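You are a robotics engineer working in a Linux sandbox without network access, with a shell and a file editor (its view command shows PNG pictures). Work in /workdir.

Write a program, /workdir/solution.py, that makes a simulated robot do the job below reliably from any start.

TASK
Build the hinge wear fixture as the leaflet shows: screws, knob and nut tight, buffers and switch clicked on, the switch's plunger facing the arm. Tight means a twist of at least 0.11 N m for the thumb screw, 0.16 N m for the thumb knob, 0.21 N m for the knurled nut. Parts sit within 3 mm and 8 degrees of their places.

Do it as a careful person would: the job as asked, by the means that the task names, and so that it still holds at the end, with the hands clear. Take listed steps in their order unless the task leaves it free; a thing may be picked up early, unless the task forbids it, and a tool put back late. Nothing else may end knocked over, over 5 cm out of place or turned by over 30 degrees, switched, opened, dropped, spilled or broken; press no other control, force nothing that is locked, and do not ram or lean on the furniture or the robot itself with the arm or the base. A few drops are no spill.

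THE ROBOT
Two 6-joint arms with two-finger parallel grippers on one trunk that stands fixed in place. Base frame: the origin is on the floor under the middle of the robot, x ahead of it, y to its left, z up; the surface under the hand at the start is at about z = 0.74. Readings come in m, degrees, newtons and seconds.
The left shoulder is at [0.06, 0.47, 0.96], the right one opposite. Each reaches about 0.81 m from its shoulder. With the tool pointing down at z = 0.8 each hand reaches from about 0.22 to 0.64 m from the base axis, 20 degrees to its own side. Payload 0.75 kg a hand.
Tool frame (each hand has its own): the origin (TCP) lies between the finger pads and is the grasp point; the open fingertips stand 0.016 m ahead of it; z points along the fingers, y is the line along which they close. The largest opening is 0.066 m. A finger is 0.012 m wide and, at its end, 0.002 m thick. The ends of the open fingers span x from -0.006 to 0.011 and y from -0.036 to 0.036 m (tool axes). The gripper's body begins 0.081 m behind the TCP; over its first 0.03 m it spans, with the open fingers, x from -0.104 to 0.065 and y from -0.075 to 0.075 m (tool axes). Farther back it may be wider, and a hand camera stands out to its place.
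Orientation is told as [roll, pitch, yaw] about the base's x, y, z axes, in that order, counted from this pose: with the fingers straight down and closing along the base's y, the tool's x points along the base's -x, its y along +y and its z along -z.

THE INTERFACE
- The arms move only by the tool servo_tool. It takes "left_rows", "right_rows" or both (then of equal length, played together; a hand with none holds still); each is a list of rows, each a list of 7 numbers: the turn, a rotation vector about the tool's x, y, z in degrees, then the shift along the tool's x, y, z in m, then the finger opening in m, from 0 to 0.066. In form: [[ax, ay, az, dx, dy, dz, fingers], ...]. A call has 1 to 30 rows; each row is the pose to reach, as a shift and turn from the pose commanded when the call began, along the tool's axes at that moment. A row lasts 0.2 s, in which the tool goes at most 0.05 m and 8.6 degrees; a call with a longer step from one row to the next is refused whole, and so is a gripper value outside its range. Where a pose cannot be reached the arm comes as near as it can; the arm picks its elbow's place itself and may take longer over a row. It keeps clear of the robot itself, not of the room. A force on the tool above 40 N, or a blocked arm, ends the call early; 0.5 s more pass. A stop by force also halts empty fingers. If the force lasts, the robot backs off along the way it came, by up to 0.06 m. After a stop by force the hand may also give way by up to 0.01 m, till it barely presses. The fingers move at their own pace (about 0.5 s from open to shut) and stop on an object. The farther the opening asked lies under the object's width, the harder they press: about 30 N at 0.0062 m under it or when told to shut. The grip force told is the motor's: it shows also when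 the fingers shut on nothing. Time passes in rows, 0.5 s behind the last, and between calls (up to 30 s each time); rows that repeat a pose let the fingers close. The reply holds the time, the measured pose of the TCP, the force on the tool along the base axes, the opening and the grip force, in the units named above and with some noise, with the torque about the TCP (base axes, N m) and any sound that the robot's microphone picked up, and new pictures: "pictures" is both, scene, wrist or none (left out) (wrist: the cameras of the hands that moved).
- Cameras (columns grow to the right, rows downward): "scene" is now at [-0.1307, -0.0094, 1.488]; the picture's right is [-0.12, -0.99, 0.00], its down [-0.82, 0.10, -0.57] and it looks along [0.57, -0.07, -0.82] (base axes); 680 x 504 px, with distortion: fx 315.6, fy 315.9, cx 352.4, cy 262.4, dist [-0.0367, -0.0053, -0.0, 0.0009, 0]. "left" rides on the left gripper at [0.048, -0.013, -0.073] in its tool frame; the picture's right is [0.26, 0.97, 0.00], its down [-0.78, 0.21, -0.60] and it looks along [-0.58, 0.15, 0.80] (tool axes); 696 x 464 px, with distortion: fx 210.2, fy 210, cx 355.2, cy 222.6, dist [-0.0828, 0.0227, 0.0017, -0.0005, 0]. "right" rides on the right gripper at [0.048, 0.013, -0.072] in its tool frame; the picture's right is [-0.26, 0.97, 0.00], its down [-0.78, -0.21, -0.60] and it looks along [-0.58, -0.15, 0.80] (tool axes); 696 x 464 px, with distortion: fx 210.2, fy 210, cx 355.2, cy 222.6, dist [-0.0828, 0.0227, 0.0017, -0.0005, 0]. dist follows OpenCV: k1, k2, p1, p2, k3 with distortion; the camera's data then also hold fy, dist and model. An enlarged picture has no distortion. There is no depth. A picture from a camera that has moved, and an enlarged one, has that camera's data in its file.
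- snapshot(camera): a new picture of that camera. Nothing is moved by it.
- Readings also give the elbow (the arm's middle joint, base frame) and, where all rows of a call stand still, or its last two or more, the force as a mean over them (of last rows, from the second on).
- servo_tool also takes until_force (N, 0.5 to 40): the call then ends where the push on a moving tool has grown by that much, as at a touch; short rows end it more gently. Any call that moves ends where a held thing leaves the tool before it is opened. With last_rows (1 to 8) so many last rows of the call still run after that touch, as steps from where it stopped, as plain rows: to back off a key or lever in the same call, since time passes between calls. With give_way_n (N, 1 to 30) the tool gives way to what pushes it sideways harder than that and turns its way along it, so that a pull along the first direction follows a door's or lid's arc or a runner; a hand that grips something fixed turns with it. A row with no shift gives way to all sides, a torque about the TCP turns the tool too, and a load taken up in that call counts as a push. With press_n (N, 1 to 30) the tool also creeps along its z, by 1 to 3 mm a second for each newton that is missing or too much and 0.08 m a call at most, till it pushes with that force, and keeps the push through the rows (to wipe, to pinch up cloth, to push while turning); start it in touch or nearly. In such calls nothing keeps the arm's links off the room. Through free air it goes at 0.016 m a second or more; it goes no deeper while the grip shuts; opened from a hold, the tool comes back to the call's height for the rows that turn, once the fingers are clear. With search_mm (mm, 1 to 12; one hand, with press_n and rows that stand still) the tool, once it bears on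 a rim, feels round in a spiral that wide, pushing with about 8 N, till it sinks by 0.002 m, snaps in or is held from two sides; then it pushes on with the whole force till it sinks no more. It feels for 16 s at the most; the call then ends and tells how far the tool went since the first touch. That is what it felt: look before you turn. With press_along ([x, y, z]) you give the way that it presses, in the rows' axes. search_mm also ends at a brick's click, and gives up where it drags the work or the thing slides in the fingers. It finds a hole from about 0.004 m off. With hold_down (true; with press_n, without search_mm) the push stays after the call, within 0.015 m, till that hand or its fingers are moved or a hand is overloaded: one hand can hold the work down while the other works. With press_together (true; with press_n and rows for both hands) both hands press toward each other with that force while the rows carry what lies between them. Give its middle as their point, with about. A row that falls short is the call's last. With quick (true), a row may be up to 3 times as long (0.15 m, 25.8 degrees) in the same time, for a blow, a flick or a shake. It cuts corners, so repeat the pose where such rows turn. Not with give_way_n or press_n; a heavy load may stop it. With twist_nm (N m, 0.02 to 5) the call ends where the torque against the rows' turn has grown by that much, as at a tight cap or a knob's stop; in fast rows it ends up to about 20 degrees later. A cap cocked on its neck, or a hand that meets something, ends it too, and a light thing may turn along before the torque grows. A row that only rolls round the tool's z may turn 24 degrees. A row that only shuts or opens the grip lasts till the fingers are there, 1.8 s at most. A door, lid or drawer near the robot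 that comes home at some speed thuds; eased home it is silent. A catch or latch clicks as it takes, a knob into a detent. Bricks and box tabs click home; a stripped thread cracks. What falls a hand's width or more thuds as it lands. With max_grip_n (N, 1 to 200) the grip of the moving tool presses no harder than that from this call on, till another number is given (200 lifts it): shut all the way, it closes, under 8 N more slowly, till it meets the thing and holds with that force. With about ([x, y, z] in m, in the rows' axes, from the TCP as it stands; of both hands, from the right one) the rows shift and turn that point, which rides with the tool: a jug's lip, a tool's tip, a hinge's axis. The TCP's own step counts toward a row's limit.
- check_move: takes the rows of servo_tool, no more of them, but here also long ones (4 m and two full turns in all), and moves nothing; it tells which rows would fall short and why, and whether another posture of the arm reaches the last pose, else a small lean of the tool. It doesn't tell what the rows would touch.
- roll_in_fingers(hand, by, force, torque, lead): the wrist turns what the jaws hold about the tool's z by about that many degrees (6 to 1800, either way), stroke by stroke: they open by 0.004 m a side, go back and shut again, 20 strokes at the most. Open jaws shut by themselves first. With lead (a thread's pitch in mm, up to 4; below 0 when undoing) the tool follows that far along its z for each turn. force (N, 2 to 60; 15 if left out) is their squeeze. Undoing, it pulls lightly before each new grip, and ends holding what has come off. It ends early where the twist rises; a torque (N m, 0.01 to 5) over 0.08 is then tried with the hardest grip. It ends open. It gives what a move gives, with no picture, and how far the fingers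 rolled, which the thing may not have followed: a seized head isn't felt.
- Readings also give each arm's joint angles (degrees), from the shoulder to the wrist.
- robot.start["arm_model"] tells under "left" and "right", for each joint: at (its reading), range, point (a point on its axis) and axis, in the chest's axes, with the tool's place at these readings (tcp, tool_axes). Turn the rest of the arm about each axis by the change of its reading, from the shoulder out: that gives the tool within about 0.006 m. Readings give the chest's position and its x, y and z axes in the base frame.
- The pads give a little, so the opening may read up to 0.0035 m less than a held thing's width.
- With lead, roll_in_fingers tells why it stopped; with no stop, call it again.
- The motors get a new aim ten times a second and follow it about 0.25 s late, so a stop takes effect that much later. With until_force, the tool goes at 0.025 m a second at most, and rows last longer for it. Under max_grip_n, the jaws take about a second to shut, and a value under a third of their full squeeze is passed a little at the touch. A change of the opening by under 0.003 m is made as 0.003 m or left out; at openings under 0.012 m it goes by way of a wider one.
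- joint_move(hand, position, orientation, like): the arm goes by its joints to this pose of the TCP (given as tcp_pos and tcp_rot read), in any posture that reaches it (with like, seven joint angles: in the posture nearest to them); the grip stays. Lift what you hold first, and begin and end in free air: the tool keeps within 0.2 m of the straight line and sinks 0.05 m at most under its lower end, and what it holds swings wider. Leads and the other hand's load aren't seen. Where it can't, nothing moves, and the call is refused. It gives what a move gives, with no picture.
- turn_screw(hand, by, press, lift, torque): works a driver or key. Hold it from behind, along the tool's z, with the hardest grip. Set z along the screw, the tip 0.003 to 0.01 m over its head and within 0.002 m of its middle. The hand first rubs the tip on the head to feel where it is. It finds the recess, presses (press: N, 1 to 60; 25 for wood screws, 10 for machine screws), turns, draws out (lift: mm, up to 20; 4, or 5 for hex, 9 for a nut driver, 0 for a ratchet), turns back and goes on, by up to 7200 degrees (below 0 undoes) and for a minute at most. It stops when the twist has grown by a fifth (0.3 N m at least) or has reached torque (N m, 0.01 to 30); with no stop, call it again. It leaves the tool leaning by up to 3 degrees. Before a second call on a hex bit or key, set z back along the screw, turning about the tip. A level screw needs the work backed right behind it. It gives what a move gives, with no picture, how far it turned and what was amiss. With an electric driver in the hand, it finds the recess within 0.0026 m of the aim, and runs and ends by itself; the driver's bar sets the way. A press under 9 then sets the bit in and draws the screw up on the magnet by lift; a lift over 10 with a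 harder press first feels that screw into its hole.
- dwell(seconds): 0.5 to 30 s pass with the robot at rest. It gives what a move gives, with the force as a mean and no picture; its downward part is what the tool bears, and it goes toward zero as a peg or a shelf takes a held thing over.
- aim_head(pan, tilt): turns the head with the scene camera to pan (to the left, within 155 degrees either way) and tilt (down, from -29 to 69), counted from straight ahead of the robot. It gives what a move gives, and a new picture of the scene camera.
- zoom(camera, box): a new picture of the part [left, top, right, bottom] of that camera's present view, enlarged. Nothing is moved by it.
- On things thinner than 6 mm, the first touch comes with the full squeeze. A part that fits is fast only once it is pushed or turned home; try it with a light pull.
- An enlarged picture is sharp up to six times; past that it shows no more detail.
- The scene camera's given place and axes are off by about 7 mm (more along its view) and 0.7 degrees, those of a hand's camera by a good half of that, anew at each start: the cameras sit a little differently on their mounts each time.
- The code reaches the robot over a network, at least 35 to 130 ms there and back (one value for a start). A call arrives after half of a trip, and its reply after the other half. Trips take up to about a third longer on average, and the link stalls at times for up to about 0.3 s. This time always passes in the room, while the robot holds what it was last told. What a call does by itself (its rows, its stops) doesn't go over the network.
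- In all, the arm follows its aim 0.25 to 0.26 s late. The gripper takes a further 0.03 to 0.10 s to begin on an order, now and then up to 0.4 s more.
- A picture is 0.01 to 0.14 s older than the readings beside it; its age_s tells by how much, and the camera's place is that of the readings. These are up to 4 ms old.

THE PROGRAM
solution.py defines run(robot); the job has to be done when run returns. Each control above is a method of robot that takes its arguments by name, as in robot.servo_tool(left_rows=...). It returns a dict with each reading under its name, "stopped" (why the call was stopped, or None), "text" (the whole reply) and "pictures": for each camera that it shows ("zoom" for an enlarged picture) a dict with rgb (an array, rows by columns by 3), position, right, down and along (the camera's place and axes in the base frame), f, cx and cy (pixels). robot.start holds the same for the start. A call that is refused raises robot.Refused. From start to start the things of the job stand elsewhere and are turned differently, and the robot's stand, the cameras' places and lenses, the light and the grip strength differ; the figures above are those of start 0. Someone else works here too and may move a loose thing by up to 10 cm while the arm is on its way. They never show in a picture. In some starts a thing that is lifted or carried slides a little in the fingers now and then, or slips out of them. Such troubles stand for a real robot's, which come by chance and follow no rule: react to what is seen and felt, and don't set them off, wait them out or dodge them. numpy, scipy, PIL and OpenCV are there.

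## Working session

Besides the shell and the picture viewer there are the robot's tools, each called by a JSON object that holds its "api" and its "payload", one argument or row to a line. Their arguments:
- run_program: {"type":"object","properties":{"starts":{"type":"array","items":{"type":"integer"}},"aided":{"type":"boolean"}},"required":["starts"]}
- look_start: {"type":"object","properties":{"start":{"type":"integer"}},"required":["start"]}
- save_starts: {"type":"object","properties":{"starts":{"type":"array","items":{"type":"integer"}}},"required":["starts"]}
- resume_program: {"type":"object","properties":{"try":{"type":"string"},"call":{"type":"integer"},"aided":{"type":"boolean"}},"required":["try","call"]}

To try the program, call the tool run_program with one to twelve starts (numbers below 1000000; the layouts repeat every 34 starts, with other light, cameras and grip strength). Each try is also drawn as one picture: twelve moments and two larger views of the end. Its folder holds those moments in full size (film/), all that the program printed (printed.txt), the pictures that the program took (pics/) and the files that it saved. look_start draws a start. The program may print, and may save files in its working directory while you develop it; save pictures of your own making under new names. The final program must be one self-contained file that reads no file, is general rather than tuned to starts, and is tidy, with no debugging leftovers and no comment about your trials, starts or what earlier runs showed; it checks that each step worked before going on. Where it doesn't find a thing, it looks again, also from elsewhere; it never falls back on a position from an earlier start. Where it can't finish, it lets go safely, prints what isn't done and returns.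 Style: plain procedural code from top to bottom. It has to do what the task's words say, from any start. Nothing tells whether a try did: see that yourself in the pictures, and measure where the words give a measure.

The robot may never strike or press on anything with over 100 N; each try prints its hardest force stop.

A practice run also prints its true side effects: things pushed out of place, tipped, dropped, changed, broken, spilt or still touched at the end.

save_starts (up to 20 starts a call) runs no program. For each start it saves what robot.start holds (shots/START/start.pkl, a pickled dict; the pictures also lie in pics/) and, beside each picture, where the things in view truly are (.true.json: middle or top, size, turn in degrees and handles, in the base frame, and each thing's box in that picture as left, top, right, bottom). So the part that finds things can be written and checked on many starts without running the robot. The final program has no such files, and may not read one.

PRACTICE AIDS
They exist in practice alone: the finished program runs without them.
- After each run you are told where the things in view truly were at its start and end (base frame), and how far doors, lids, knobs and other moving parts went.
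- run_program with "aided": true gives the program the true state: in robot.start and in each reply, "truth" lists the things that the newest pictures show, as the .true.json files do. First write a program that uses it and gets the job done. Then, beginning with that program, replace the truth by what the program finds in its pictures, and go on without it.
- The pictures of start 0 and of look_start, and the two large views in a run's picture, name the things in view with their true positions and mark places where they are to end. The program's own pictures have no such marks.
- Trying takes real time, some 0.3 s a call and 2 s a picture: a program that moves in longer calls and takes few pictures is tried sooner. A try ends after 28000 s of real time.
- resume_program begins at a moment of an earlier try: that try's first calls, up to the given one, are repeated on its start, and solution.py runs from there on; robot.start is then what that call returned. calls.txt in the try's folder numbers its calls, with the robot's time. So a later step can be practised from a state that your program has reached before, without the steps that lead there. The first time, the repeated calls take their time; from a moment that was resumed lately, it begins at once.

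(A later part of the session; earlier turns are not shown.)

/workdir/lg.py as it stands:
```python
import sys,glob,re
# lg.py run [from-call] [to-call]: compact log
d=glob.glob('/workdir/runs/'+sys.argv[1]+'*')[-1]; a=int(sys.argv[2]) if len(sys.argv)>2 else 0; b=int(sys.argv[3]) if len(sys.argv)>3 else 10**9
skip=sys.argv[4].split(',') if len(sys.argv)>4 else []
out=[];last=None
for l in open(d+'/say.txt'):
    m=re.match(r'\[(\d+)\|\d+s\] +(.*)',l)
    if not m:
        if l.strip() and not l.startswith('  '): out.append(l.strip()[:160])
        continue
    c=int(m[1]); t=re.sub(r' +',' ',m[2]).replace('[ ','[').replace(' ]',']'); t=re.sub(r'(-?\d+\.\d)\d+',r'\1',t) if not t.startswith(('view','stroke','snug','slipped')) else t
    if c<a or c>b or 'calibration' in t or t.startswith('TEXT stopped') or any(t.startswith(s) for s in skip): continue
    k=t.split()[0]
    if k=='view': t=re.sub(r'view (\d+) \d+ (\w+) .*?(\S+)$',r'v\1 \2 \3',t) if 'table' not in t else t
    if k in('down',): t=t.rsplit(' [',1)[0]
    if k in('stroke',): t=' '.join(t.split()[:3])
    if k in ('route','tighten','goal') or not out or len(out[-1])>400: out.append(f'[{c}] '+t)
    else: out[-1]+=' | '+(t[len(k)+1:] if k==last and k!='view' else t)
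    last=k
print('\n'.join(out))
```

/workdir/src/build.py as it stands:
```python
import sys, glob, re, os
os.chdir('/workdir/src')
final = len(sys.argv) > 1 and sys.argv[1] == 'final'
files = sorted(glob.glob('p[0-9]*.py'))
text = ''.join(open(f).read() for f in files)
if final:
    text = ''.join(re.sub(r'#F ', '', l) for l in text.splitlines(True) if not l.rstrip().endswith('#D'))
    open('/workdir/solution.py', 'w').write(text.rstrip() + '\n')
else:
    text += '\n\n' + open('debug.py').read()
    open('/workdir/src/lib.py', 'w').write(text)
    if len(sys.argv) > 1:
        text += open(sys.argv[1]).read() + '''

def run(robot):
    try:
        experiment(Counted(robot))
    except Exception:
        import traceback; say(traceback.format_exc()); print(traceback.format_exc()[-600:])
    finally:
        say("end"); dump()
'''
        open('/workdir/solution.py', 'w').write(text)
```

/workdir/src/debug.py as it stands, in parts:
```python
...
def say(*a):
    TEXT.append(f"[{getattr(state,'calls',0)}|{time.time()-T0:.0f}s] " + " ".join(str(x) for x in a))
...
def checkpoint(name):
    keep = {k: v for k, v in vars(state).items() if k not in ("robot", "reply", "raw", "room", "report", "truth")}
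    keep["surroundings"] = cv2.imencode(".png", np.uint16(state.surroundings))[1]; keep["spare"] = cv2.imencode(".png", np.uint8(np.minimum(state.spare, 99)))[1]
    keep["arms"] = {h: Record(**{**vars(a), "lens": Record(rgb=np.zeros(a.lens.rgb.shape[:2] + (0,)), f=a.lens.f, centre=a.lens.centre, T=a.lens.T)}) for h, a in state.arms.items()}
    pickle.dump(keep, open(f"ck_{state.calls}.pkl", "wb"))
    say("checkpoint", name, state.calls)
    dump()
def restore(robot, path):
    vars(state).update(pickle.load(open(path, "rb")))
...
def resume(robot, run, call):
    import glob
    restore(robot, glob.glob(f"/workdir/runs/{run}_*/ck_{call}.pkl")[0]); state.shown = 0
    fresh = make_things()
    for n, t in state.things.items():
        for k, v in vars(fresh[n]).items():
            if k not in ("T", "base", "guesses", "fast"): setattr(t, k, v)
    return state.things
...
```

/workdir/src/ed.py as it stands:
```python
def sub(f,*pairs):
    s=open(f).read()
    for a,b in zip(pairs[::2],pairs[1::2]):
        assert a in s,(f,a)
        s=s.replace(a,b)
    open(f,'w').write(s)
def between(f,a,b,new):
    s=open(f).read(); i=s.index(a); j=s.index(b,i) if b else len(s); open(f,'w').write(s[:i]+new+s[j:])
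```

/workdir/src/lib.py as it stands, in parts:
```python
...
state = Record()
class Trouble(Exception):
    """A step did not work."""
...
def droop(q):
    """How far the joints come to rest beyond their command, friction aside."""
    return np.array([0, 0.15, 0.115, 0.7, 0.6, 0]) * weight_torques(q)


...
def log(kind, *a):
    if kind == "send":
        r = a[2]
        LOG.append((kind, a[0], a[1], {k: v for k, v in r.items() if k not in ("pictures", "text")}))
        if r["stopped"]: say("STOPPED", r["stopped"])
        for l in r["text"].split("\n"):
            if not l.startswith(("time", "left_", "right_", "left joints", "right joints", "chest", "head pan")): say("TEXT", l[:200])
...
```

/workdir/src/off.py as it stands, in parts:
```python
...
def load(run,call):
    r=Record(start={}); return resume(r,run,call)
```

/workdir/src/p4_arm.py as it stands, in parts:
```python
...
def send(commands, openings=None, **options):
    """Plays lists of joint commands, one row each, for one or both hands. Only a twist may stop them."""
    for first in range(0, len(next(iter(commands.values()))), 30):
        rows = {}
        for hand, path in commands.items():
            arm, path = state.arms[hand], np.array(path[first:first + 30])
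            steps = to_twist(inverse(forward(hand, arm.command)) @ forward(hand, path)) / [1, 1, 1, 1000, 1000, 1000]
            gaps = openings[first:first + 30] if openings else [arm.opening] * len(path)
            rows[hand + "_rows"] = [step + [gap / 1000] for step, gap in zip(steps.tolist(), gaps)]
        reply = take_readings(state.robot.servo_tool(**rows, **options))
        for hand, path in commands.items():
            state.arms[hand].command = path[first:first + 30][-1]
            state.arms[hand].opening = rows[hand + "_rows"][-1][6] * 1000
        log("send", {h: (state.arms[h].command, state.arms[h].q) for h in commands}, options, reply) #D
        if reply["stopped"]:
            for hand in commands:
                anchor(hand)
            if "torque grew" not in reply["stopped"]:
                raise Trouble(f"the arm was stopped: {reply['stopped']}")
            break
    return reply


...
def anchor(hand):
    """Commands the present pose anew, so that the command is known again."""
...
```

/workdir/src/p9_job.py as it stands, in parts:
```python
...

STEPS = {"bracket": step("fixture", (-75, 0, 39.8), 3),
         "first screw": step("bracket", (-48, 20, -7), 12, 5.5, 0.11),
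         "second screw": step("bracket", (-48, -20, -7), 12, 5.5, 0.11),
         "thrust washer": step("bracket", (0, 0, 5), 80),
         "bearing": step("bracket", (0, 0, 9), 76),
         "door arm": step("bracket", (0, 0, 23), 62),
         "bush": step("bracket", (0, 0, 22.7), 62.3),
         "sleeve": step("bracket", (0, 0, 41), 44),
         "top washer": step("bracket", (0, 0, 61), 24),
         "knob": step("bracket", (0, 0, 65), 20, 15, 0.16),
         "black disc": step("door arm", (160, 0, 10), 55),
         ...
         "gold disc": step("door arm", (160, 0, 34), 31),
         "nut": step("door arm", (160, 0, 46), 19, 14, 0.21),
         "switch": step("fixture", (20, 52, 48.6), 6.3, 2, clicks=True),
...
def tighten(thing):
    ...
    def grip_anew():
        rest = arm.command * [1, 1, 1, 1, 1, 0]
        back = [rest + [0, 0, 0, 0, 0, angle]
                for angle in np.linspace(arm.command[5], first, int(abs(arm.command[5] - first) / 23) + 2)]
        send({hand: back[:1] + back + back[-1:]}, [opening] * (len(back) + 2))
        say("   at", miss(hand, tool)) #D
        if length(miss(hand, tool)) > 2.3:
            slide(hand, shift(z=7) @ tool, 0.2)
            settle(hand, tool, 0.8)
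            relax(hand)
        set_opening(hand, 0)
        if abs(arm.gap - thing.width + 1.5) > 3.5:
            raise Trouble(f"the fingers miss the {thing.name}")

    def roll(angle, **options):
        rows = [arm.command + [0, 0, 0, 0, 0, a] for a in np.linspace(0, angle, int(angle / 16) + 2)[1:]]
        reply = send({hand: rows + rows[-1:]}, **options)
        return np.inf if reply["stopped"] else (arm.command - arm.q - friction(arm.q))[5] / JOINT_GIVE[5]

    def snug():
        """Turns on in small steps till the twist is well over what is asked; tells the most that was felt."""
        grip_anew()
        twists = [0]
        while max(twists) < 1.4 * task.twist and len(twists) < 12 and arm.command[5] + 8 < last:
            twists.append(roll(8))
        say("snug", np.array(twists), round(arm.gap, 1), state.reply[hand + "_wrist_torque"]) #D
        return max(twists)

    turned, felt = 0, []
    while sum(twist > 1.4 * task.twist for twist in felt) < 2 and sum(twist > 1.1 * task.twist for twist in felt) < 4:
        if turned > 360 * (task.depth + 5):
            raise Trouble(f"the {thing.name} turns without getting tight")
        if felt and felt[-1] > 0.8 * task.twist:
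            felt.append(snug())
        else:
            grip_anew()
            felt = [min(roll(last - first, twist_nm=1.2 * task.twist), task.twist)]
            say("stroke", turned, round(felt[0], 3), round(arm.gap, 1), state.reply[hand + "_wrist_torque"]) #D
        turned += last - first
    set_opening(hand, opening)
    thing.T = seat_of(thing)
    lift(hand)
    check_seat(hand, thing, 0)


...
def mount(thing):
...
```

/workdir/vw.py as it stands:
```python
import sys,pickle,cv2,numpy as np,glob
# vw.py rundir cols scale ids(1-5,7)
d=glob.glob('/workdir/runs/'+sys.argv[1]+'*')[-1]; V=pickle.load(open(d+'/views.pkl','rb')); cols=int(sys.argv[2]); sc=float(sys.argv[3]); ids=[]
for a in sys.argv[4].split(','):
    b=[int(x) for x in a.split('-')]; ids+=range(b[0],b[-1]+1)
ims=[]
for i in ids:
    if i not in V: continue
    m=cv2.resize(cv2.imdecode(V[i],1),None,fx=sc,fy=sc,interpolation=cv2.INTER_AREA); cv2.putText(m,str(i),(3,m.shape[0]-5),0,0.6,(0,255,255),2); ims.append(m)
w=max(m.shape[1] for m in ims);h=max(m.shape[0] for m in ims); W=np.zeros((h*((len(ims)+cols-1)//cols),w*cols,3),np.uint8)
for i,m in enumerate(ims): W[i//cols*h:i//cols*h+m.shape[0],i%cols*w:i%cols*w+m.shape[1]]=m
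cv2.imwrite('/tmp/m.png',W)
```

```bash
cd /workdir; python lg.py 029 0 9999; python vw.py 029 4 0.54 6-7,13-26
```

```text
[616] route bush left final tilt 15.0 15.0 grip [0. 0. 17.] costs [0.1 0.5 0.] | v1 spot 0.97/225 | spot [-0.1 0.8 -0.6] [-0. 0. 0.] at [313.6 325.5 8.6] 0.0 | v2 spot 0.95/317 | spot [0.2 0.0 -0.1] [-0. -0. 0.] at [313.8 325.5 8.5] 0.0 | settle [-0.3 0.1 -0.4] | slipped? 0.71 0.72 | v3 hold 0.71/290 | hold gap 22.1 turn [-0.1 -0.9 0.2] shift [-0.0 0.1 0.1] | checkpoint fetched bush 626 | slipped? 0.63 0.63
[629] v4 hold 0.63/287 | hold gap 22.1 turn [0.0 -0.0 0.2] shift [0.0 -0.0 -0.1] | v5 seat 0.98/238 | fixture [-1.1 -0.5 0.5] [-0.0 -0.0 -0.0] | v6 seat 0.89/149 | base [0.5 -0.6 -1.3] | settle [0.5 1.4 -1.2] | [-0.1 0.3 -1.1] | down 57.3 [-0.1 0.1 57.2] | 49.3 [-0.5 -0.0 49.2] | 41.3 [-0.2 0.0 41.1] | 33.3 [-0.7 -0.0 33.3] | 25.3 [-0.5 0.2 24.9] | 17.3 [-0.2 -0.4 17.5] | 9.3 [0.0 -0.5 12.3] | 1.3 [1.0 -0.8 12.0]
[645] down 7.1 [0.3 -0.5 12.0] | 7.1 [0.6 -0.4 11.9] | 7.0 [0.6 0.0 12.3] | 7.3 [0.6 -0.1 12.0] | 7.0 [0.2 -0.4 11.9] | 7.0 [0.0 0.4 12.4] | checkpoint on bush 656 | v7 check 0.95/183 | check bush [0.3 1.8 0.0 -0.1 -0.4 12.2] | checkpoint put bush 660 | settle [0.3 -0.2 1.2] | v8 check 0.99/126 | check bush [0.0 0.2 0.0 -0.5 -0.7 2.2] | checkpoint mounted bush 673
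[673] route sleeve left final tilt 15.0 15.0 grip [0. 0. 10.] costs [0.1 1.5 0.] | v9 spot 0.99/199 | spot [0.0 1.0 -0.3] [-0. 0. 0.] at [363.0 471.5 9.6] 0.0 | v10 spot 1.00/277 | spot [-0.0 -0.1 -0.0] [-0. -0. 0.] at [363. 471.4 9.6] 0.0 | settle [-0.8 0.0 -0.3] | v11 hold 0.99/204 | hold gap 16.8 turn [-0.3 -0.6 0.4] shift [-0.2 0.0 -0.0] | checkpoint fetched sleeve 683 | slipped? 0.7 0.69 | v12 hold 0.70/188
[687] hold gap 16.8 turn [-0.0 2.9 0.0] shift [-0.2 0.0 0.2] | v13 seat 0.96/138 | fixture [-0.2 0.0 -0.4] [-0.0 -0.0 -0.1] | v14 seat 0.86/210 | base [-0.1 -0.2 0.8] | settle [-1.4 1.9 -3.6] | [1.0 -0.3 0.4] | [-0.2 -0.4 0.2] | down 39 [-0.2 -0.4 39.9] | 31 [0.1 -0.9 31.6] | 23 [0.5 -0.8 23.7] | 15 [0.1 -0.6 15.8] | 7 [-0.0 -0.9 8.2] | -1 [0.2 -1.1 0.6] | checkpoint on sleeve 702 | v15 check 0.99/145
[706] check sleeve [0.1 -0.6 -0.0 0.2 -0.0 0.6] | checkpoint put sleeve 706 | mounted sleeve 706
[706] route top washer left final tilt 0.0 0.0 grip [0. 0. 3.] costs [0.6 0.8 0.] | v16 spot 0.91/203 | spot [0.6 0.7 -2.2] [0. -0. 0.] at [374.6 337.0 15.7] 0.0 | v17 spot 0.88/259 | spot [-0.3 -0.0 0.5] [-0. 0. -0.] at [374.2 336.9 16.3] 0.0 | settle [-0.8 0.6 -0.6] | v18 hold 0.93/267 | hold gap 20.9 turn [-0.2 -0.5 0.0] shift [0.0 0.0 -1.0] | checkpoint fetched top washer 715 | v19 hold 0.98/268
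[719] hold gap 20.9 turn [-0.1 -0.4 -0.1] shift [0.0 0.0 -0.1] | v20 seat 0.95/357 | fixture [0.4 0.0 0.7] [-0.0 -0. 0.0] | v21 seat 0.81/355 | base [-0.4 -0.8 0.2] | settle [-1.2 0.2 -2.8] | [-0.8 -0.0 0.6] | [1.6 1.2 0.2] | [0.3 0.8 -0.3] | [-0.2 -0.9 1.3] | down 19 [-0.1 0.0 18.2] | 11 [-0.0 -0.4 11.9] | 3 [0.4 -0.3 5.1] | -4 [0.4 -0.5 3.9] | -1.0 [0.3 -0.4 3.8] | -1.1 [0.8 -0.0 4.0] | -0.9 [0.1 -0.2 3.6]
[743] down -1.4 [-0.5 0.7 -0.5] | checkpoint on top washer 744 | v22 check 0.88/177 | check top washer [0.2 -0.7 0.0 -0.7 -0.2 0.2] | checkpoint put top washer 748 | mounted top washer 748
[748] route knob left final tilt 15.0 15.0 grip [0. 0. 12.] costs [0.1 0.1 0.] | v23 spot 0.94/372 | spot [-0.1 0.2 -0.6] [0. -0. 0.] at [320.2 197.7 7.4] 0.0 | v24 spot 0.96/337 | spot [0.1 -0.1 0.2] [0. -0. 0.] at [320.3 197.6 7.6] 0.0 | settle [-0.3 0.1 -0.8] | v25 hold 0.95/456 | hold gap 30.0 turn [-0.1 0.4 0.1] shift [-0.0 0.0 0.1] | checkpoint fetched knob 758 | v26 hold 0.92/273 | hold gap 30.0 turn [-0.1 -0.1 0.1] shift [-0.0 0.0 0.0]
[762] v27 seat 0.98/196 | fixture [-0.5 0.0 -0.6] [0.0 -0.1 0.0] | v28 seat 0.85/187 | base [0.1 -0.4 -0.0] | settle [-0.8 0.8 -2.1] | [-0.3 0.2 -0.3] | down 15 [0.2 0.2 14.8] | 11 [0.0 0.0 10.8] | checkpoint on knob 770 | v29 check 0.94/300 | check knob [-0.7 0.2 -0.0 0.2 0.1 9.8] | checkpoint put knob 774
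[774] tighten left -150 150 | v30 spot 0.88/350 | spot [-0.1 -0.2 -1.0] [-0.0 0.0 -0.] at [474.4 77.4 122.5] 0.0 | at [-0.2 1.3 37.5] | settle [1.4 -0.6 -0.4] | [-0.9 1.4 -2.7] | [-0.7 0.9 -0.8] | [-0.2 -0.1 2.4] | [1.1 -1.4 2.1] | stroke 0 0.009 | at [0.8 -0.7 4.0] | settle [-1.1 -0.0 -1.1] | [-0.2 0.2 -0.6] | stroke 300 0.036 | at [-0.9 0.6 -3.4] | settle [-0.2 0.2 -0.6] | stroke 600 0.048 | at [-0.6 -0.3 -1.4]
[808] stroke 900 0.022 | at [-0.0 0.1 -0.3] | stroke 1200 0.054 | at [-0.6 -0.3 -1.6] | stroke 1500 0.058 | at [-1.1 0.0 -1.2] | stroke 1800 0.036 | at [-0.9 0.1 -2.0] | stroke 2100 0.082 | at [-0.0 0.0 -0.1] | STOPPED stopped in row 6 (left hand): the torque grew by the amount asked; the commanded pose is now the measured one | stroke 2400 0.16 | at [-4.1 -3.0 -0.6] | settle [-1.0 0.1 -2.5] | [-0.3 -0.8 -0.2]
[831] settle [-1.4 1.2 -2.3] | [-0.0 -0.0 -0.2] | snug [0. 0.45] 30.0 [-0.04, -0.18, 0.5] | TEXT left hand out of reach, approached as far as the arm can: row 1 (row 1: the arm is stretched; short by 0.0 m and 3.0 degrees) | at [-0.6 -1.6 2.4] | settle [-0.6 0.1 3.4] | [-0.5 -0.2 0.2] | STOPPED stopped in row 2 (left hand): the held thing left the tool; the commanded pose is now the measured one | Traceback (most recent call last):
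<run_path>.Trouble: the arm was stopped: stopped in row 2 (left hand): the held thing left the tool; the commanded pose is now the measured one | end
```

View /tmp/m.png

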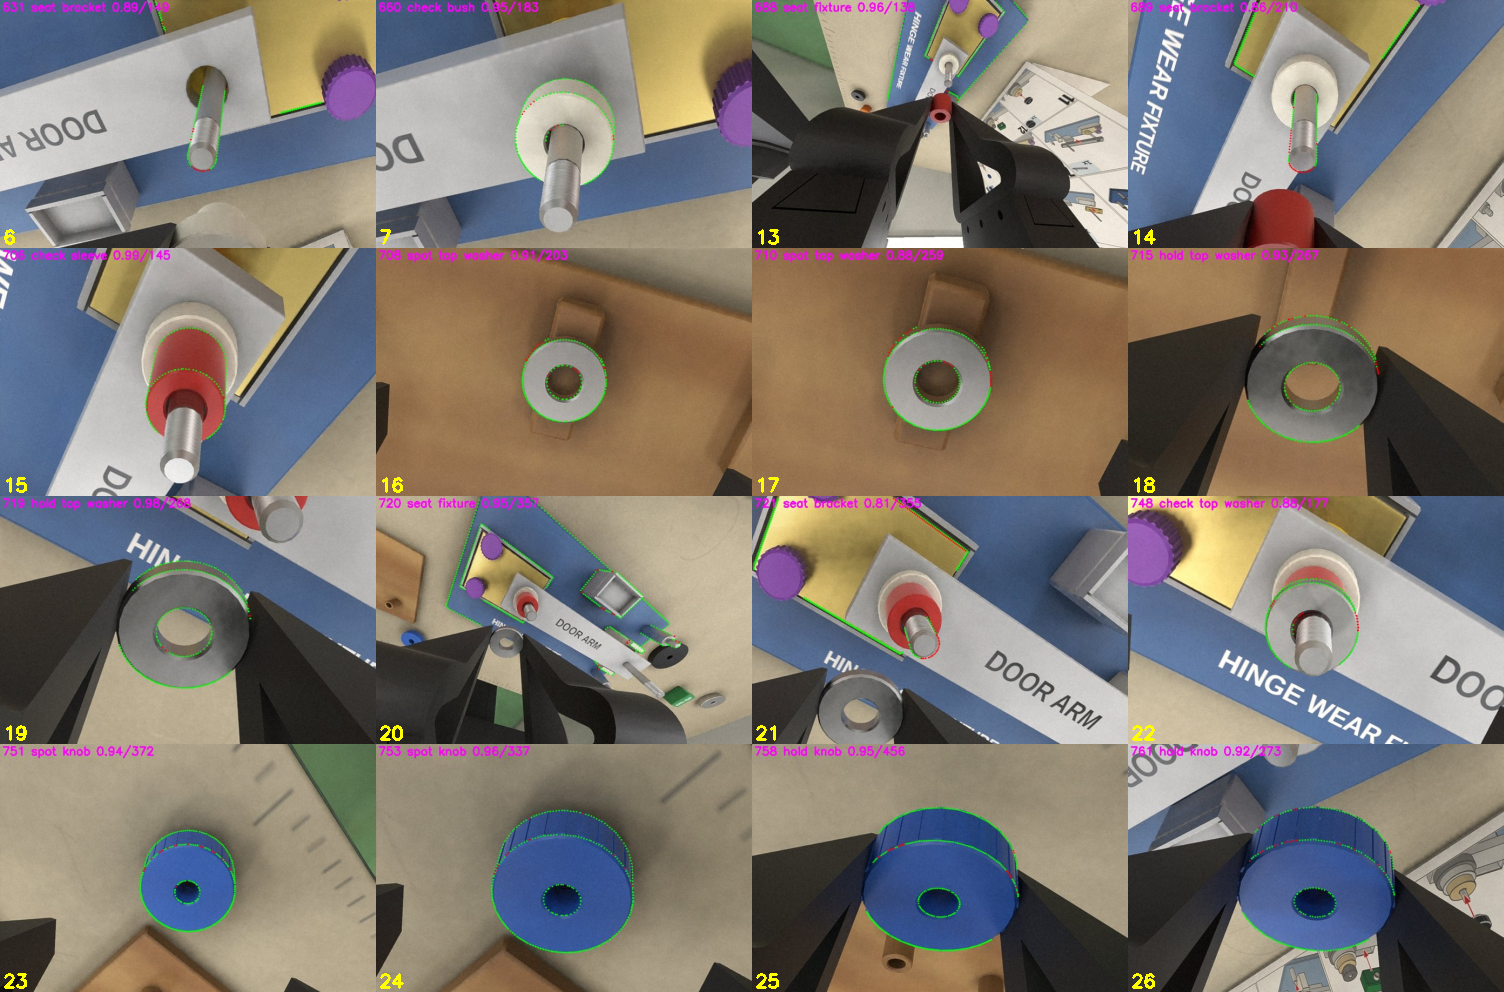

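```bash
cd /workdir/src; cat > t.py <<'E'
from lib import *
L=pickle.load(open('/workdir/runs/029_start0/log.pkl','rb'))
S=[l for l in L if l[0]=='send']
for l in S[-42:]:
    r=l[3]; c,q=l[1]['left']; print(round(r['time']),np.array(r['left_tcp_pos'])*1000,'F',np.round(r['left_force']),'tz',r['left_wrist_torque'][2],'gap',round(r['left_finger_gap']*1000,1),'q6',q[5].round(1),'lag',(c+droop(q)-q).round(1))
E
python t.py; python - <<'E'
import json,glob
d=json.load(open(glob.glob('/workdir/shots/0/pics/*scene.true.json')[0])); print(str(d)[:900])
E
```

```text
1427 [469.7  80.1 866.4] F [ 11. -11.   0.] tz -0.03 gap 40.1 q6 -149.6 lag [ 0.   0.  -0.3  0.1  0.3 -0.4]
1429 [469.9  80.5 865.6] F [ 7. -5.  1.] tz -0.04 gap 30.0 q6 -149.9 lag [ 0.   0.  -0.4  0.   0.4 -0.1]
1433 [469.6  80.6 864.7] F [ 3. -3.  0.] tz 0.04 gap 30.0 q6 149.4 lag [ 0.1 -0.  -0.5 -0.1  0.5  0.6]
1438 [469.4  80.6 866.9] F [-4.  3. -2.] tz -0.03 gap 40.1 q6 -149.8 lag [ 0.1 -0.  -0.1 -0.  -0.  -0.2]
1439 [469.8  80.8 866.9] F [ 12. -12.   3.] tz 0.01 gap 30.0 q6 -149.8 lag [-0.   0.1 -0.3  0.   0.2 -0.2]
1444 [469.6  80.6 865.9] F [ 6. -5. -0.] tz 0.07 gap 30.0 q6 149.6 lag [ 0.   0.  -0.4  0.1  0.4  0.4]
1449 [469.4  80.6 866.1] F [10. -8.  0.] tz 0.01 gap 40.1 q6 -149.7 lag [ 0.   0.1 -0.4  0.1  0.3 -0.3]
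1450 [469.7  80.6 865.4] F [-2.  2. -0.] tz -0.01 gap 30.2 q6 -149.8 lag [ 0.   0.1 -0.5  0.   0.5 -0.2]
1455 [469.4  80.7 864.7] F [-1.  0.  1.] tz 0.03 gap 30.0 q6 149.3 lag [ 0.   0.  -0.6  0.   0.5  0.7]
1459 [470.3  80.4 867.9] F [ 9. -9.  1.] tz 0.03 gap 40.1 q6 -149.8 lag [ 0.   0.   0.  -0.1  0.1 -0.2]
1460 [469.8  80.9 866.8] F [ 12. -13.   1.] tz 0.01 gap 30.2 q6 -149.8 lag [-0.   0.2 -0.5  0.1  0.3 -0.2]
1462 [467.1  77.8 866.7] F [ 1. -2.  1.] tz -0.35 gap 30.0 q6 -88.1 lag [  0.4   0.2  -0.5   0.1   0.3 238.1]
1465 [466.3  77.4 867.3] F [-2.  3. -2.] tz -0.02 gap 40.1 q6 -149.7 lag [ 0.   0.   0.1  0.1 -0.1 -0.3]
1466 [470.   80.  875.2] F [-12.  10.  -1.] tz 0.02 gap 40.1 q6 -149.8 lag [ 0.1  0.9 -0.4  0.1  0.1 -0.2]
1468 [469.5  80.8 865.6] F [-2.  2.  1.] tz 0.04 gap 40.1 q6 -150.0 lag [ 0.1  0.9 -0.  -0.1  0.1  0.1]
1470 [471.2  79.1 878.8] F [ 3. -5. -4.] tz 0.03 gap 40.1 q6 -150.0 lag [ 0.2 -1.   0.4 -0.2 -0.5  0.3]
1472 [470.2  79.8 867.9] F [ 6. -5.  2.] tz 0.01 gap 40.1 q6 -149.8 lag [ 0.2  0.6  0.  -0.1  0.2  0.2]
1473 [471.4  80.  878.7] F [ 10. -10.  -2.] tz 0.04 gap 40.1 q6 -149.7 lag [ 0.1 -0.9  0.  -0.1 -0.1 -0.1]
1475 [469.1  81.6 865.7] F [-13.  12.  -0.] tz 0.1 gap 40.1 q6 -149.9 lag [ 0.1  0.7  0.3 -0.  -0.5 -0.1]
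1477 [472.   79.4 877.9] F [-3.  2. -4.] tz 0.02 gap 40.1 q6 -149.8 lag [ 0.1 -0.7  0.3 -0.  -0.4  0. ]
1478 [470.4  80.4 867.8] F [ 1.  0. -4.] tz 0.0 gap 40.1 q6 -149.8 lag [ 0.1 -0.5 -0.1 -0.1  0.   0. ]
1479 [470.6  80.2 869.7] F [-7.  7. -2.] tz -0.02 gap 40.1 q6 -149.8 lag [ 0.   0.   0.3  0.  -0.3  0. ]
1481 [470.1  79.9 870.4] F [ 4. -5.  2.] tz 0.02 gap 30.0 q6 -149.7 lag [ 0.   0.   0.5  0.1 -0.5 -0.1]
1482 [470.2  78.9 870.5] F [-1. -0.  1.] tz 0.5 gap 30.0 q6 -145.0 lag [ 0.1  0.1  0.3  0.1 -0.1  3.2]
1484 [470.2  79.  870.6] F [-2.  2.  0.] tz 0.0 gap 39.1 q6 -144.9 lag [ 0.1  0.1  0.3  0.1 -0.1 -5.1]
1486 [469.8  79.8 875.8] F [ 1. -2. -5.] tz 0.01 gap 39.1 q6 -144.7 lag [ 0.1 -1.4  0.8  0.2 -0.7 -5.3]
1488 [470.1  80.6 871.6] F [ 2. -2. -2.] tz -0.01 gap 39.1 q6 -144.4 lag [ 0.  -0.8  1.   0.1 -0.9 -5.6]
1489 [470.4  79.4 875.6] F [-4.  3. -4.] tz 0.0 gap 39.1 q6 -144.5 lag [ 0.  -0.5  0.   0.2 -0.2 -5.5]
1492 [470.2  80.3 868.2] F [ 3. -3.  3.] tz 0.01 gap 39.1 q6 -144.4 lag [ 0.   0.8  0.4  0.2 -0.3 -5.6]
1493 [469.7  80.2 869. ] F [-5.  5. -2.] tz 0.01 gap 39.1 q6 -139.2 lag [-0.  -0.   0.2  0.2 -0.3 -5.2]
1495 [470.   79.9 869. ] F [ 6. -7. -0.] tz -0.01 gap 30.7 q6 -139.2 lag [-0.  -0.   0.2  0.2 -0.1 -5.2]
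1496 [469.7  80.  869. ] F [-9.  8. -3.] tz 0.25 gap 31.0 q6 -132.7 lag [-0.   0.   0.1  0.2 -0.1 -3.7]
1497 [469.3  78.9 869.2] F [-12.  11.  -3.] tz 0.14 gap 30.0 q6 -124.1 lag [ 0.1 -0.2  0.6  0.2 -0.5 -4.3]
1498 [469.3  78.6 869.1] F [ 2. -2.  0.] tz 0.43 gap 30.0 q6 -117.6 lag [ 0.1 -0.2  0.6  0.3 -0.4 -2.8]
1499 [468.7  77.3 868.9] F [ 12. -13.   3.] tz 0.35 gap 30.2 q6 -109.9 lag [ 0.2 -0.2  0.5  0.4 -0.2 -2.5]
1500 [466.3  75.5 869.1] F [-4.  2.  0.] tz 0.23 gap 29.3 q6 -100.7 lag [ 0.5 -0.2  0.5  0.4 -0.3 -3.7]
1501 [464.3  74.3 868.9] F [-1. -2. -0.] tz 0.3 gap 28.8 q6 -92.6 lag [ 0.7 -0.1  0.2  0.5 -0.3 -3.8]
1502 [461.6  74.1 869.2] F [-18.  13.  -1.] tz -0.03 gap 26.9 q6 -83.2 lag [ 0.9 -0.2  0.5  0.6 -1.  -5.2]
1504 [459.7  74.1 869. ] F [-12.   7.   0.] tz 0.25 gap 25.9 q6 -76.6 lag [ 1.  -0.2  0.4  0.5 -1.3 -3.8]
1504 [456.5  74.9 868.4] F [-12.   7.   3.] tz 0.02 gap 22.6 q6 -67.5 lag [ 1.2  0.1 -0.2  0.6 -1.6 -4.9]
1506 [455.2  75.6 868.4] F [-5.  1. 10.] tz 0.27 gap 20.2 q6 -60.8 lag [ 1.2  0.2 -0.3  0.6 -1.8 -3.6]
1507 [455.1  74.5 869.4] F [-8.  8. -2.] tz 0.01 gap 0.0 q6 -51.8 lag [ 1.3  0.2 -0.2  0.6 -1.8 -4.6]
{'time_s': 0.0, 'things': [{'name': 'hinge fixture', 'centre': [0.505, 0.0, 0.775], 'size': [0.31, 0.15, 0.069], 'yaw': -90.0, 'tilt': 0, 'foot_top_z': [0.74, 0.809], 'box': [272, 199, 375, 253]}, {'name': 'pin bracket', 'centre': [0.723, 0.274, 0.782], 'size': [0.08, 0.054, 0.085], 'yaw': 116.0, 'tilt': 0, 'foot_top_z': [0.74, 0.825], 'box': [228, 178, 246, 199]}, {'name': 'thrust washer', 'centre': [0.37, 0.395, 0.758], 'size': [0.026, 0.026, 0.004], 'yaw': -90.0, 'tilt': 0, 'foot_top_z': [0.756, 0.76], 'box': [180, 272, 190, 280]}, {'name': 'thrust bearing', 'centre': [0.426, 0.203, 0.755], 'size': [0.028, 0.028, 0.014], 'yaw': -131.0, 'tilt':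 0, 'foot_top_z': [0.748, 0.762], 'box': [250, 248, 261, 259]}, {'name': 'door arm', 'centre': [0.347, 0.059, 0.772], 'size': [0.21, 0.034, 0.065], 'yaw': -68.0, 'tilt': 0, 'foot_top_z': [0.74, 0.805], 'box': [268, 250, 342, 294]}, {'name': 'flan
```

```bash
cd /workdir/src; python - <<'E'
import json,glob
d=json.load(open(glob.glob('/workdir/shots/0/pics/*scene.true.json')[0])); print([(t['name'],t['size']) for t in d['things']])
from ed import *
sub('p4_arm.py','''        if reply["stopped"]:
            for hand in commands:
                anchor(hand)
            if "torque grew" not in reply["stopped"]:
                raise Trouble(f"the arm was stopped: {reply['stopped']}")
            break
''','''        if reply["stopped"] or "out of reach" in reply["text"]:
            for hand in commands:
                anchor(hand)
            if reply["stopped"] and "torque grew" not in reply["stopped"]:
                raise Trouble(f"the arm was stopped: {reply['stopped']}")
            break
''')
sub('p9_job.py','int(angle / 16) + 2','int(angle / 9) + 2','twist_nm=1.2 * task.twist','twist_nm=task.twist','arm.command[5] + 8 < last','arm.command[5] + 4 < last','twists.append(roll(8))','twists.append(roll(4))',
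'''        rest = arm.command * [1, 1, 1, 1, 1, 0]
        back = [rest + [0, 0, 0, 0, 0, angle]
                for angle in np.linspace(arm.command[5], first, int(abs(arm.command[5] - first) / 23) + 2)]
        send({hand: back[:1] + back + back[-1:]}, [opening] * (len(back) + 2))
''','''        rest = arm.command * [1, 1, 1, 1, 1, 0]
        back = [rest + [0, 0, 0, 0, 0, angle] for angle in np.linspace(arm.q[5], first, int(abs(arm.q[5] - first) / 23) + 2)]
        send({hand: back[:1] * 2 + back + back[-1:]}, [arm.opening] + [opening] * (len(back) + 2))
''',
'(-75, 0, 39.8)','(-75, 0, 40)','(0, 0, 23), 62','(0, 0, 23.5), 61.5','(0, 0, 22.7), 62.3','(0, 0, 24), 61','(0, 0, 41), 44','(0, 0, 43), 42','(0, 0, 61), 24','(0, 0, 63), 22','(0, 0, 65), 20, 15','(0, 0, 67), 18, 8','19, 14, 0.21','19, 9, 0.21')
sub('debug.py','''    say("checkpoint", name, state.calls)
''','''    say("checkpoint", name, state.calls)
    if name.startswith("mounted") and getattr(state, "truth", None): say("truth", [(t["name"][:12], [round(1000 * z - 740) for z in t["foot_top_z"]], round(1000 * t["centre"][2] - 740), t["tilt"]) for t in state.truth if t["foot_top_z"][0] > 0.77])
''')
E
cat > x10.py <<'E'
def experiment(robot):
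    th = resume(robot, "029", 774)
    for name in list(STEPS)[9:]:
        mount(state.things[name]); checkpoint("mounted " + name)
E
python build.py x10.py
```

```text
[('hinge fixture', [0.31, 0.15, 0.069]), ('pin bracket', [0.08, 0.054, 0.085]), ('thrust washer', [0.026, 0.026, 0.004]), ('thrust bearing', [0.028, 0.028, 0.014]), ('door arm', [0.21, 0.034, 0.065]), ('flanged bush', [0.024, 0.024, 0.019]), ('spacer sleeve', [0.018, 0.018, 0.02]), ('top washer', [0.022, 0.022, 0.004]), ('black load disc', [0.056, 0.056, 0.012]), ('silver load disc', [0.046, 0.046, 0.012]), ('gold load disc', [0.036, 0.036, 0.012]), ('thumb screw', [0.019, 0.019, 0.028]), ('thumb screw', [0.019, 0.019, 0.028]), ('thumb knob', [0.032, 0.032, 0.016]), ('knurled nut', [0.028, 0.028, 0.016]), ('count switch', [0.04, 0.032, 0.027])]
```

{"api": "resume_program", "payload": {
  "try": "029_start0",
  "call": 774,
  "aided": true
}}

```text
start 0: the program ran to its end; ended at 1901 s after 295 calls; force stops 0; side effects: none; picture: runs/030_start0/film.png
truly, at the start (base frame, m): hinge fixture middle [0.505, 0.0, 0.775], turned -90.0 degrees; pin bracket middle [0.723, 0.274, 0.782], turned 116.0 degrees; thrust washer middle [0.37, 0.395, 0.758], turned -90.0 degrees; thrust bearing middle [0.426, 0.203, 0.755], turned -131.0 degrees; door arm middle [0.347, 0.059, 0.772], turned -68.0 degrees; flanged bush middle [0.31, 0.323, 0.749], turned -44.0 degrees; spacer sleeve middle [0.36, 0.469, 0.75], turned 175.0 degrees; top washer middle [0.37, 0.335, 0.758], turned -90.0 degrees; black load disc middle [0.499, -0.228, 0.746], turned -46.0 degrees; silver load disc middle [0.471, -0.461, 0.746], turned -124.0 degrees; gold load disc middle [0.32, -0.371, 0.746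], turned 136.0 degrees; thumb screw middle [0.498, 0.379, 0.749], turned 20.0 degrees; thumb screw middle [0.301, 0.249, 0.749], turned -125.0 degrees; thumb knob middle [0.316, 0.196, 0.748], turned 75.0 degrees; knurled nut middle [0.319, -0.123, 0.748], turned -90.0 degrees; count switch middle [0.444, -0.362, 0.753], turned 4.0 degrees
truly, at the end (base frame, m): hinge fixture middle [0.467, 0.001, 0.775], turned -92.0 degrees; pin bracket middle [0.47, 0.098, 0.822], turned -92.0 degrees; thrust washer middle [0.47, 0.076, 0.787], turned -2.0 degrees; thrust bearing middle [0.47, 0.075, 0.796], turned -120.0 degrees; door arm middle [0.467, -0.01, 0.836], turned -93.0 degrees; flanged bush middle [0.47, 0.075, 0.814], turned -160.0 degrees; spacer sleeve middle [0.47, 0.075, 0.833], turned 7.0 degrees; top washer middle [0.47, 0.075, 0.845], turned 103.0 degrees; black load disc middle [0.463, -0.086, 0.821], turned -124.0 degrees; silver load disc middle [0.463, -0.085, 0.833], turned 157.0 degrees; gold load disc middle [0.463, -0.085, 0.845], turned 43.0 degrees; thumb screw middle [0.491, 0.123, 0.787], turned -6.0 degrees; thumb screw middle [0.451, 0.125, 0.787], turned -171.0 degrees; thumb knob middle [0.469, 0.076, 0.856], turned -18.0 degrees; knurled nut middle [0.463, -0.085, 0.859], turned 91.0 degrees; count switch middle [0.444, -0.362, 0.753], turned 4.0 degrees
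1907, in experiment
    mount(state.things[name]); checkpoint("mounted " + name)
    ~~~~~^^^^^^^^^^^^^^^^^^^^
  File "solution.py", line 1777, in mount
    put_on(thing)
    ~~~~~~^^^^^^^
  File "solution.py", line 1613, in put_on
    move = fetch(thing, shift(z=max(task.stop, 3)) @ seat_of(thing), task.depth + 20 - task.stop)
  File "solution.py", line 1389, in fetch
    move = route(thing, seat, rise, aside)
  File "solution.py", line 897, in route
    raise Trouble(f"there is no way to take the {thing.name} to its place")
<run_path>.Trouble: there is no way to take the switch to its place
```

```bash
cd /workdir; ls; ls src runs | head -100; wc -l src/*.py
```

```text
dev
lg.py
mont.py
pics
runs
shots
solution.py
src
start0
vw.py
runs:
002_start0
003_start0
004_start0
005_start0
005_start1
006_start0
007_start13
008_start0
008_start1
008_start12
008_start13
008_start17
008_start18
008_start2
008_start3
008_start4
008_start5
008_start7
008_start8
009_start0
009_start8
010_start0
011_start0
012_start0
013_start0
014_start0
015_start0
016_start0
017_start0
018_start0
019_start0
020_start0
021_start0
022_start0
023_start0
024_start0
025_start0
026_start0
027_start0
028_start0
029_start0
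030_start0

src:
build.py
debug.py
ed.py
j1.py
j2.py
lib.py
off.py
p1_geom.py
p2_shapes.py
p3_fit.py
p4_arm.py
p5_calib.py
p6_plan.py
p7_survey.py
p8_handle.py
p9_job.py
replay.py
sv0.py
sv1.py
sv2.py
sv3.py
t.py
x0.py
x1.py
x10.py
x2.py
x3.py
x4.py
x5.py
x6.py
x7.py
x8.py
x9.py
    23 src/build.py
   103 src/debug.py
     8 src/ed.py
    10 src/j1.py
    23 src/j2.py
  1903 src/lib.py
     3 src/off.py
   126 src/p1_geom.py
    91 src/p2_shapes.py
   148 src/p3_fit.py
   241 src/p4_arm.py
   121 src/p5_calib.py
   218 src/p6_plan.py
   239 src/p7_survey.py
   251 src/p8_handle.py
   363 src/p9_job.py
    46 src/replay.py
    33 src/sv0.py
    28 src/sv1.py
    13 src/sv2.py
     9 src/sv3.py
     5 src/t.py
     2 src/x0.py
    10 src/x1.py
     4 src/x10.py
    51 src/x2.py
    44 src/x3.py
    18 src/x4.py
    19 src/x5.py
    36 src/x6.py
    22 src/x7.py
     7 src/x8.py
     7 src/x9.py
  4225 total
```

```bash
cd /workdir; python lg.py 030 | cut -c1-220 | tail -150; ls runs/030_start0
```

```text
[774] tighten left -150 150 | v1 spot 0.90/355 | spot [-0.1 -0.1 -1.1] [-0.0 0.0 0.] at [474.4 77.5 122.4] 0.0 | at [-0.4 1.0 26.5] | settle [-0.4 0.9 -1.5] | [-0.8 1.4 -3.2] | [0.7 -0.1 1.1] | [-0.2 -0.0 1.1] | stroke 0
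[809] settle [-2.3 0.9 -4.1] | [-0.8 -0.0 -2.8] | [1.7 -1.9 2.5] | [-0.1 -0.0 0.5] | stroke 1500 0.001 | at [-0.1 -0.4 2.1] | stroke 1800 0.007 | at [-0.1 0.0 1.9] | STOPPED stopped in row 10 (left hand): the torque grew
[836] snug [0. 0.28] 31.0 [-0.02, -0.06, 0.34] | v2 check 0.92/282 | check knob [0.1 -0.9 0.1 -0.0 -0.6 0.0] | checkpoint mounted knob 840 | truth [('pin bracket', [40, 125], 82, 0), ('thrust washe', [45, 49], 47, 0), ('
[840] route black disc right final tilt 0.0 0.0 grip [0. 0. 9.] costs [0. 0.0 0.] | v3 spot 0.98/488 | spot [0.6 -0.1 -1.0] [0. -0. -0.] at [504.7 -225.1 4.9] 0.0 | v4 spot 0.97/655 | spot [0.0 -0.1 0.3] [-0. 0. 0.] at [
[854] v7 seat 0.98/154 | fixture [0.2 0.5 0.5] [0.1 0.0 0.0] | v8 seat 0.82/317 | base [-0.4 -1.5 1.0] | settle [-0.6 0.0 -1.4] | [-0.2 0.0 0.0] | down 50 [-0.7 -0.9 47.1] | 42 [-0.2 -0.4 42.0] | 34 [0.1 -0.3 36.0] | 26 
[872] checkpoint put black disc 872 | mounted black disc 872 | truth [('pin bracket', [40, 125], 82, 0), ('thrust washe', [45, 49], 47, 0), ('thrust beari', [49, 63], 56, 0), ('door arm', [63, 128], 96, 0), ('flanged bus
[872] route silver disc right final tilt 0.0 0.0 grip [0. 0. 9.] costs [0. 0.0 0.] | v10 spot 0.85/460 | spot [1.5 -0.6 -3.4] [0. -0. -0.] at [478.5 -458.3 2.5] 0.0 | v11 spot 0.80/663 | spot [-0.0 0. 0.6] [-0. -0. -0.] 
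[884] hold gap 45.4 turn [0.1 0.0 0.1] shift [0. 0.0 -0.0] | v14 seat 0.97/120 | fixture [-0.0 -0.1 -0.2] [0.0 0.0 0.0] | v15 seat 0.98/85 | base [-1.5 -0.9 0.7] | settle [0.3 -0.0 0.1] | down 38 [-0.1 -0.5 36.1] | 30 [-
[899] checkpoint put silver disc 899 | mounted silver disc 899 | truth [('pin bracket', [40, 125], 82, 0), ('thrust washe', [45, 49], 47, 0), ('thrust beari', [49, 63], 56, 0), ('door arm', [63, 128], 96, 0), ('flanged b
[899] route gold disc right final tilt 0.0 0.0 grip [0. 0. 9.] costs [0.0 0.0 0.] | v17 spot 0.99/483 | spot [0.5 -0.2 -1.1] [-0. 0. -0.] at [326.7 -369.2 4.8] 0.0 | v18 spot 0.97/439 | spot [-0.0 0.2 0.] [-0. 0. -0.] at
[911] hold gap 35.3 turn [-1.2 -1.9 -0.0] shift [0.1 -0.2 0.1] | v21 seat 0.95/143 | fixture [0.0 -0.2 -0.2] [0.0 0. -0.0] | v22 seat 0.84/44 | base [0.0 -0.7 0.0] | settle [1.0 0.8 3.4] | [0.2 0.4 4.1] | [-0.6 -0.6 -1.3
[933] check gold disc [-0.0 -0.6 0.0 -0.2 0.6 1.3] | checkpoint put gold disc 933 | mounted gold disc 933 | truth [('pin bracket', [40, 125], 82, 0), ('thrust washe', [45, 49], 47, 0), ('thrust beari', [49, 63], 56, 0), 
[933] route nut right final tilt 0.0 0.0 grip [0. 0. 12.] costs [0. 0.1 0.] | v24 spot 0.94/371 | spot [1.0 0.2 -0.7] [0. -0. -0.] at [325.2 -120.9 7.2] 0.0 | v25 spot 0.82/342 | spot [-0.2 0.0 -0.4] [0. -0. -0.] at [325
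[949] v27 hold 0.88/273 | hold gap 26.9 turn [0.0 0.0 0.1] shift [-0.0 -0.0 -0.0] | v28 seat 0.98/167 | fixture [0.0 0.3 -0.2] [0.0 0.0 -0.0] | v29 seat 1.00/33 | base [0.0 -0.4 0.4] | settle [1.3 1.3 4.2] | [0.3 0.0 1.8
[966] tighten right -150 150 | v31 spot 0.88/328 | spot [0.6 -0.3 0.1] [-0.2 -0.0 0.] at [469.4 -82.5 125.4] 0.0 | at [0.4 1.2 30.1] | settle [0.4 0.8 -0.2] | [0.6 1.2 2.3] | [0.0 -0.2 -0.1] | stroke 0 -0.003 | at [2.1 1
[1005] settle [0.1 0.0 0.9] | stroke 900 0.02 | at [1.0 1.4 2.9] | settle [0.9 1.3 -0.1] | [0.3 0.8 0.3] | [0.4 0.5 0.4] | stroke 1200 0.03 | at [1.7 1.9 2.6] | settle [1.2 1.6 2.8] | [0.6 1.0 3.2] | [-0.0 0.2 2.0] | str
[1051] settle [1.4 1.8 5.4] | [0.4 0.3 3.6] | [-0.1 -0.1 -1.6] | STOPPED stopped in row 14 (right hand): the torque grew by the amount asked; the commanded pose is now the measured one | stroke 2100 0.21 | at [0.5 0.8 -0
[1069] truth [('pin bracket', [40, 125], 82, 0), ('thrust washe', [45, 49], 47, 0), ('thrust beari', [49, 63], 56, 0), ('door arm', [63, 128], 96, 0), ('flanged bush', [64, 83], 74, 0), ('spacer sleev', [83, 103], 93, 0)
[1069] Traceback (most recent call last):
<run_path>.Trouble: there is no way to take the switch to its place | end
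calls.txt
ck_1069.pkl
ck_840.pkl
ck_850.pkl
ck_868.pkl
ck_872.pkl
ck_881.pkl
ck_895.pkl
ck_899.pkl
ck_908.pkl
ck_929.pkl
ck_933.pkl
ck_946.pkl
ck_962.pkl
ck_966.pkl
film
film.png
log.pkl
pics
printed.txt
say.txt
solution.py
views.pkl
```

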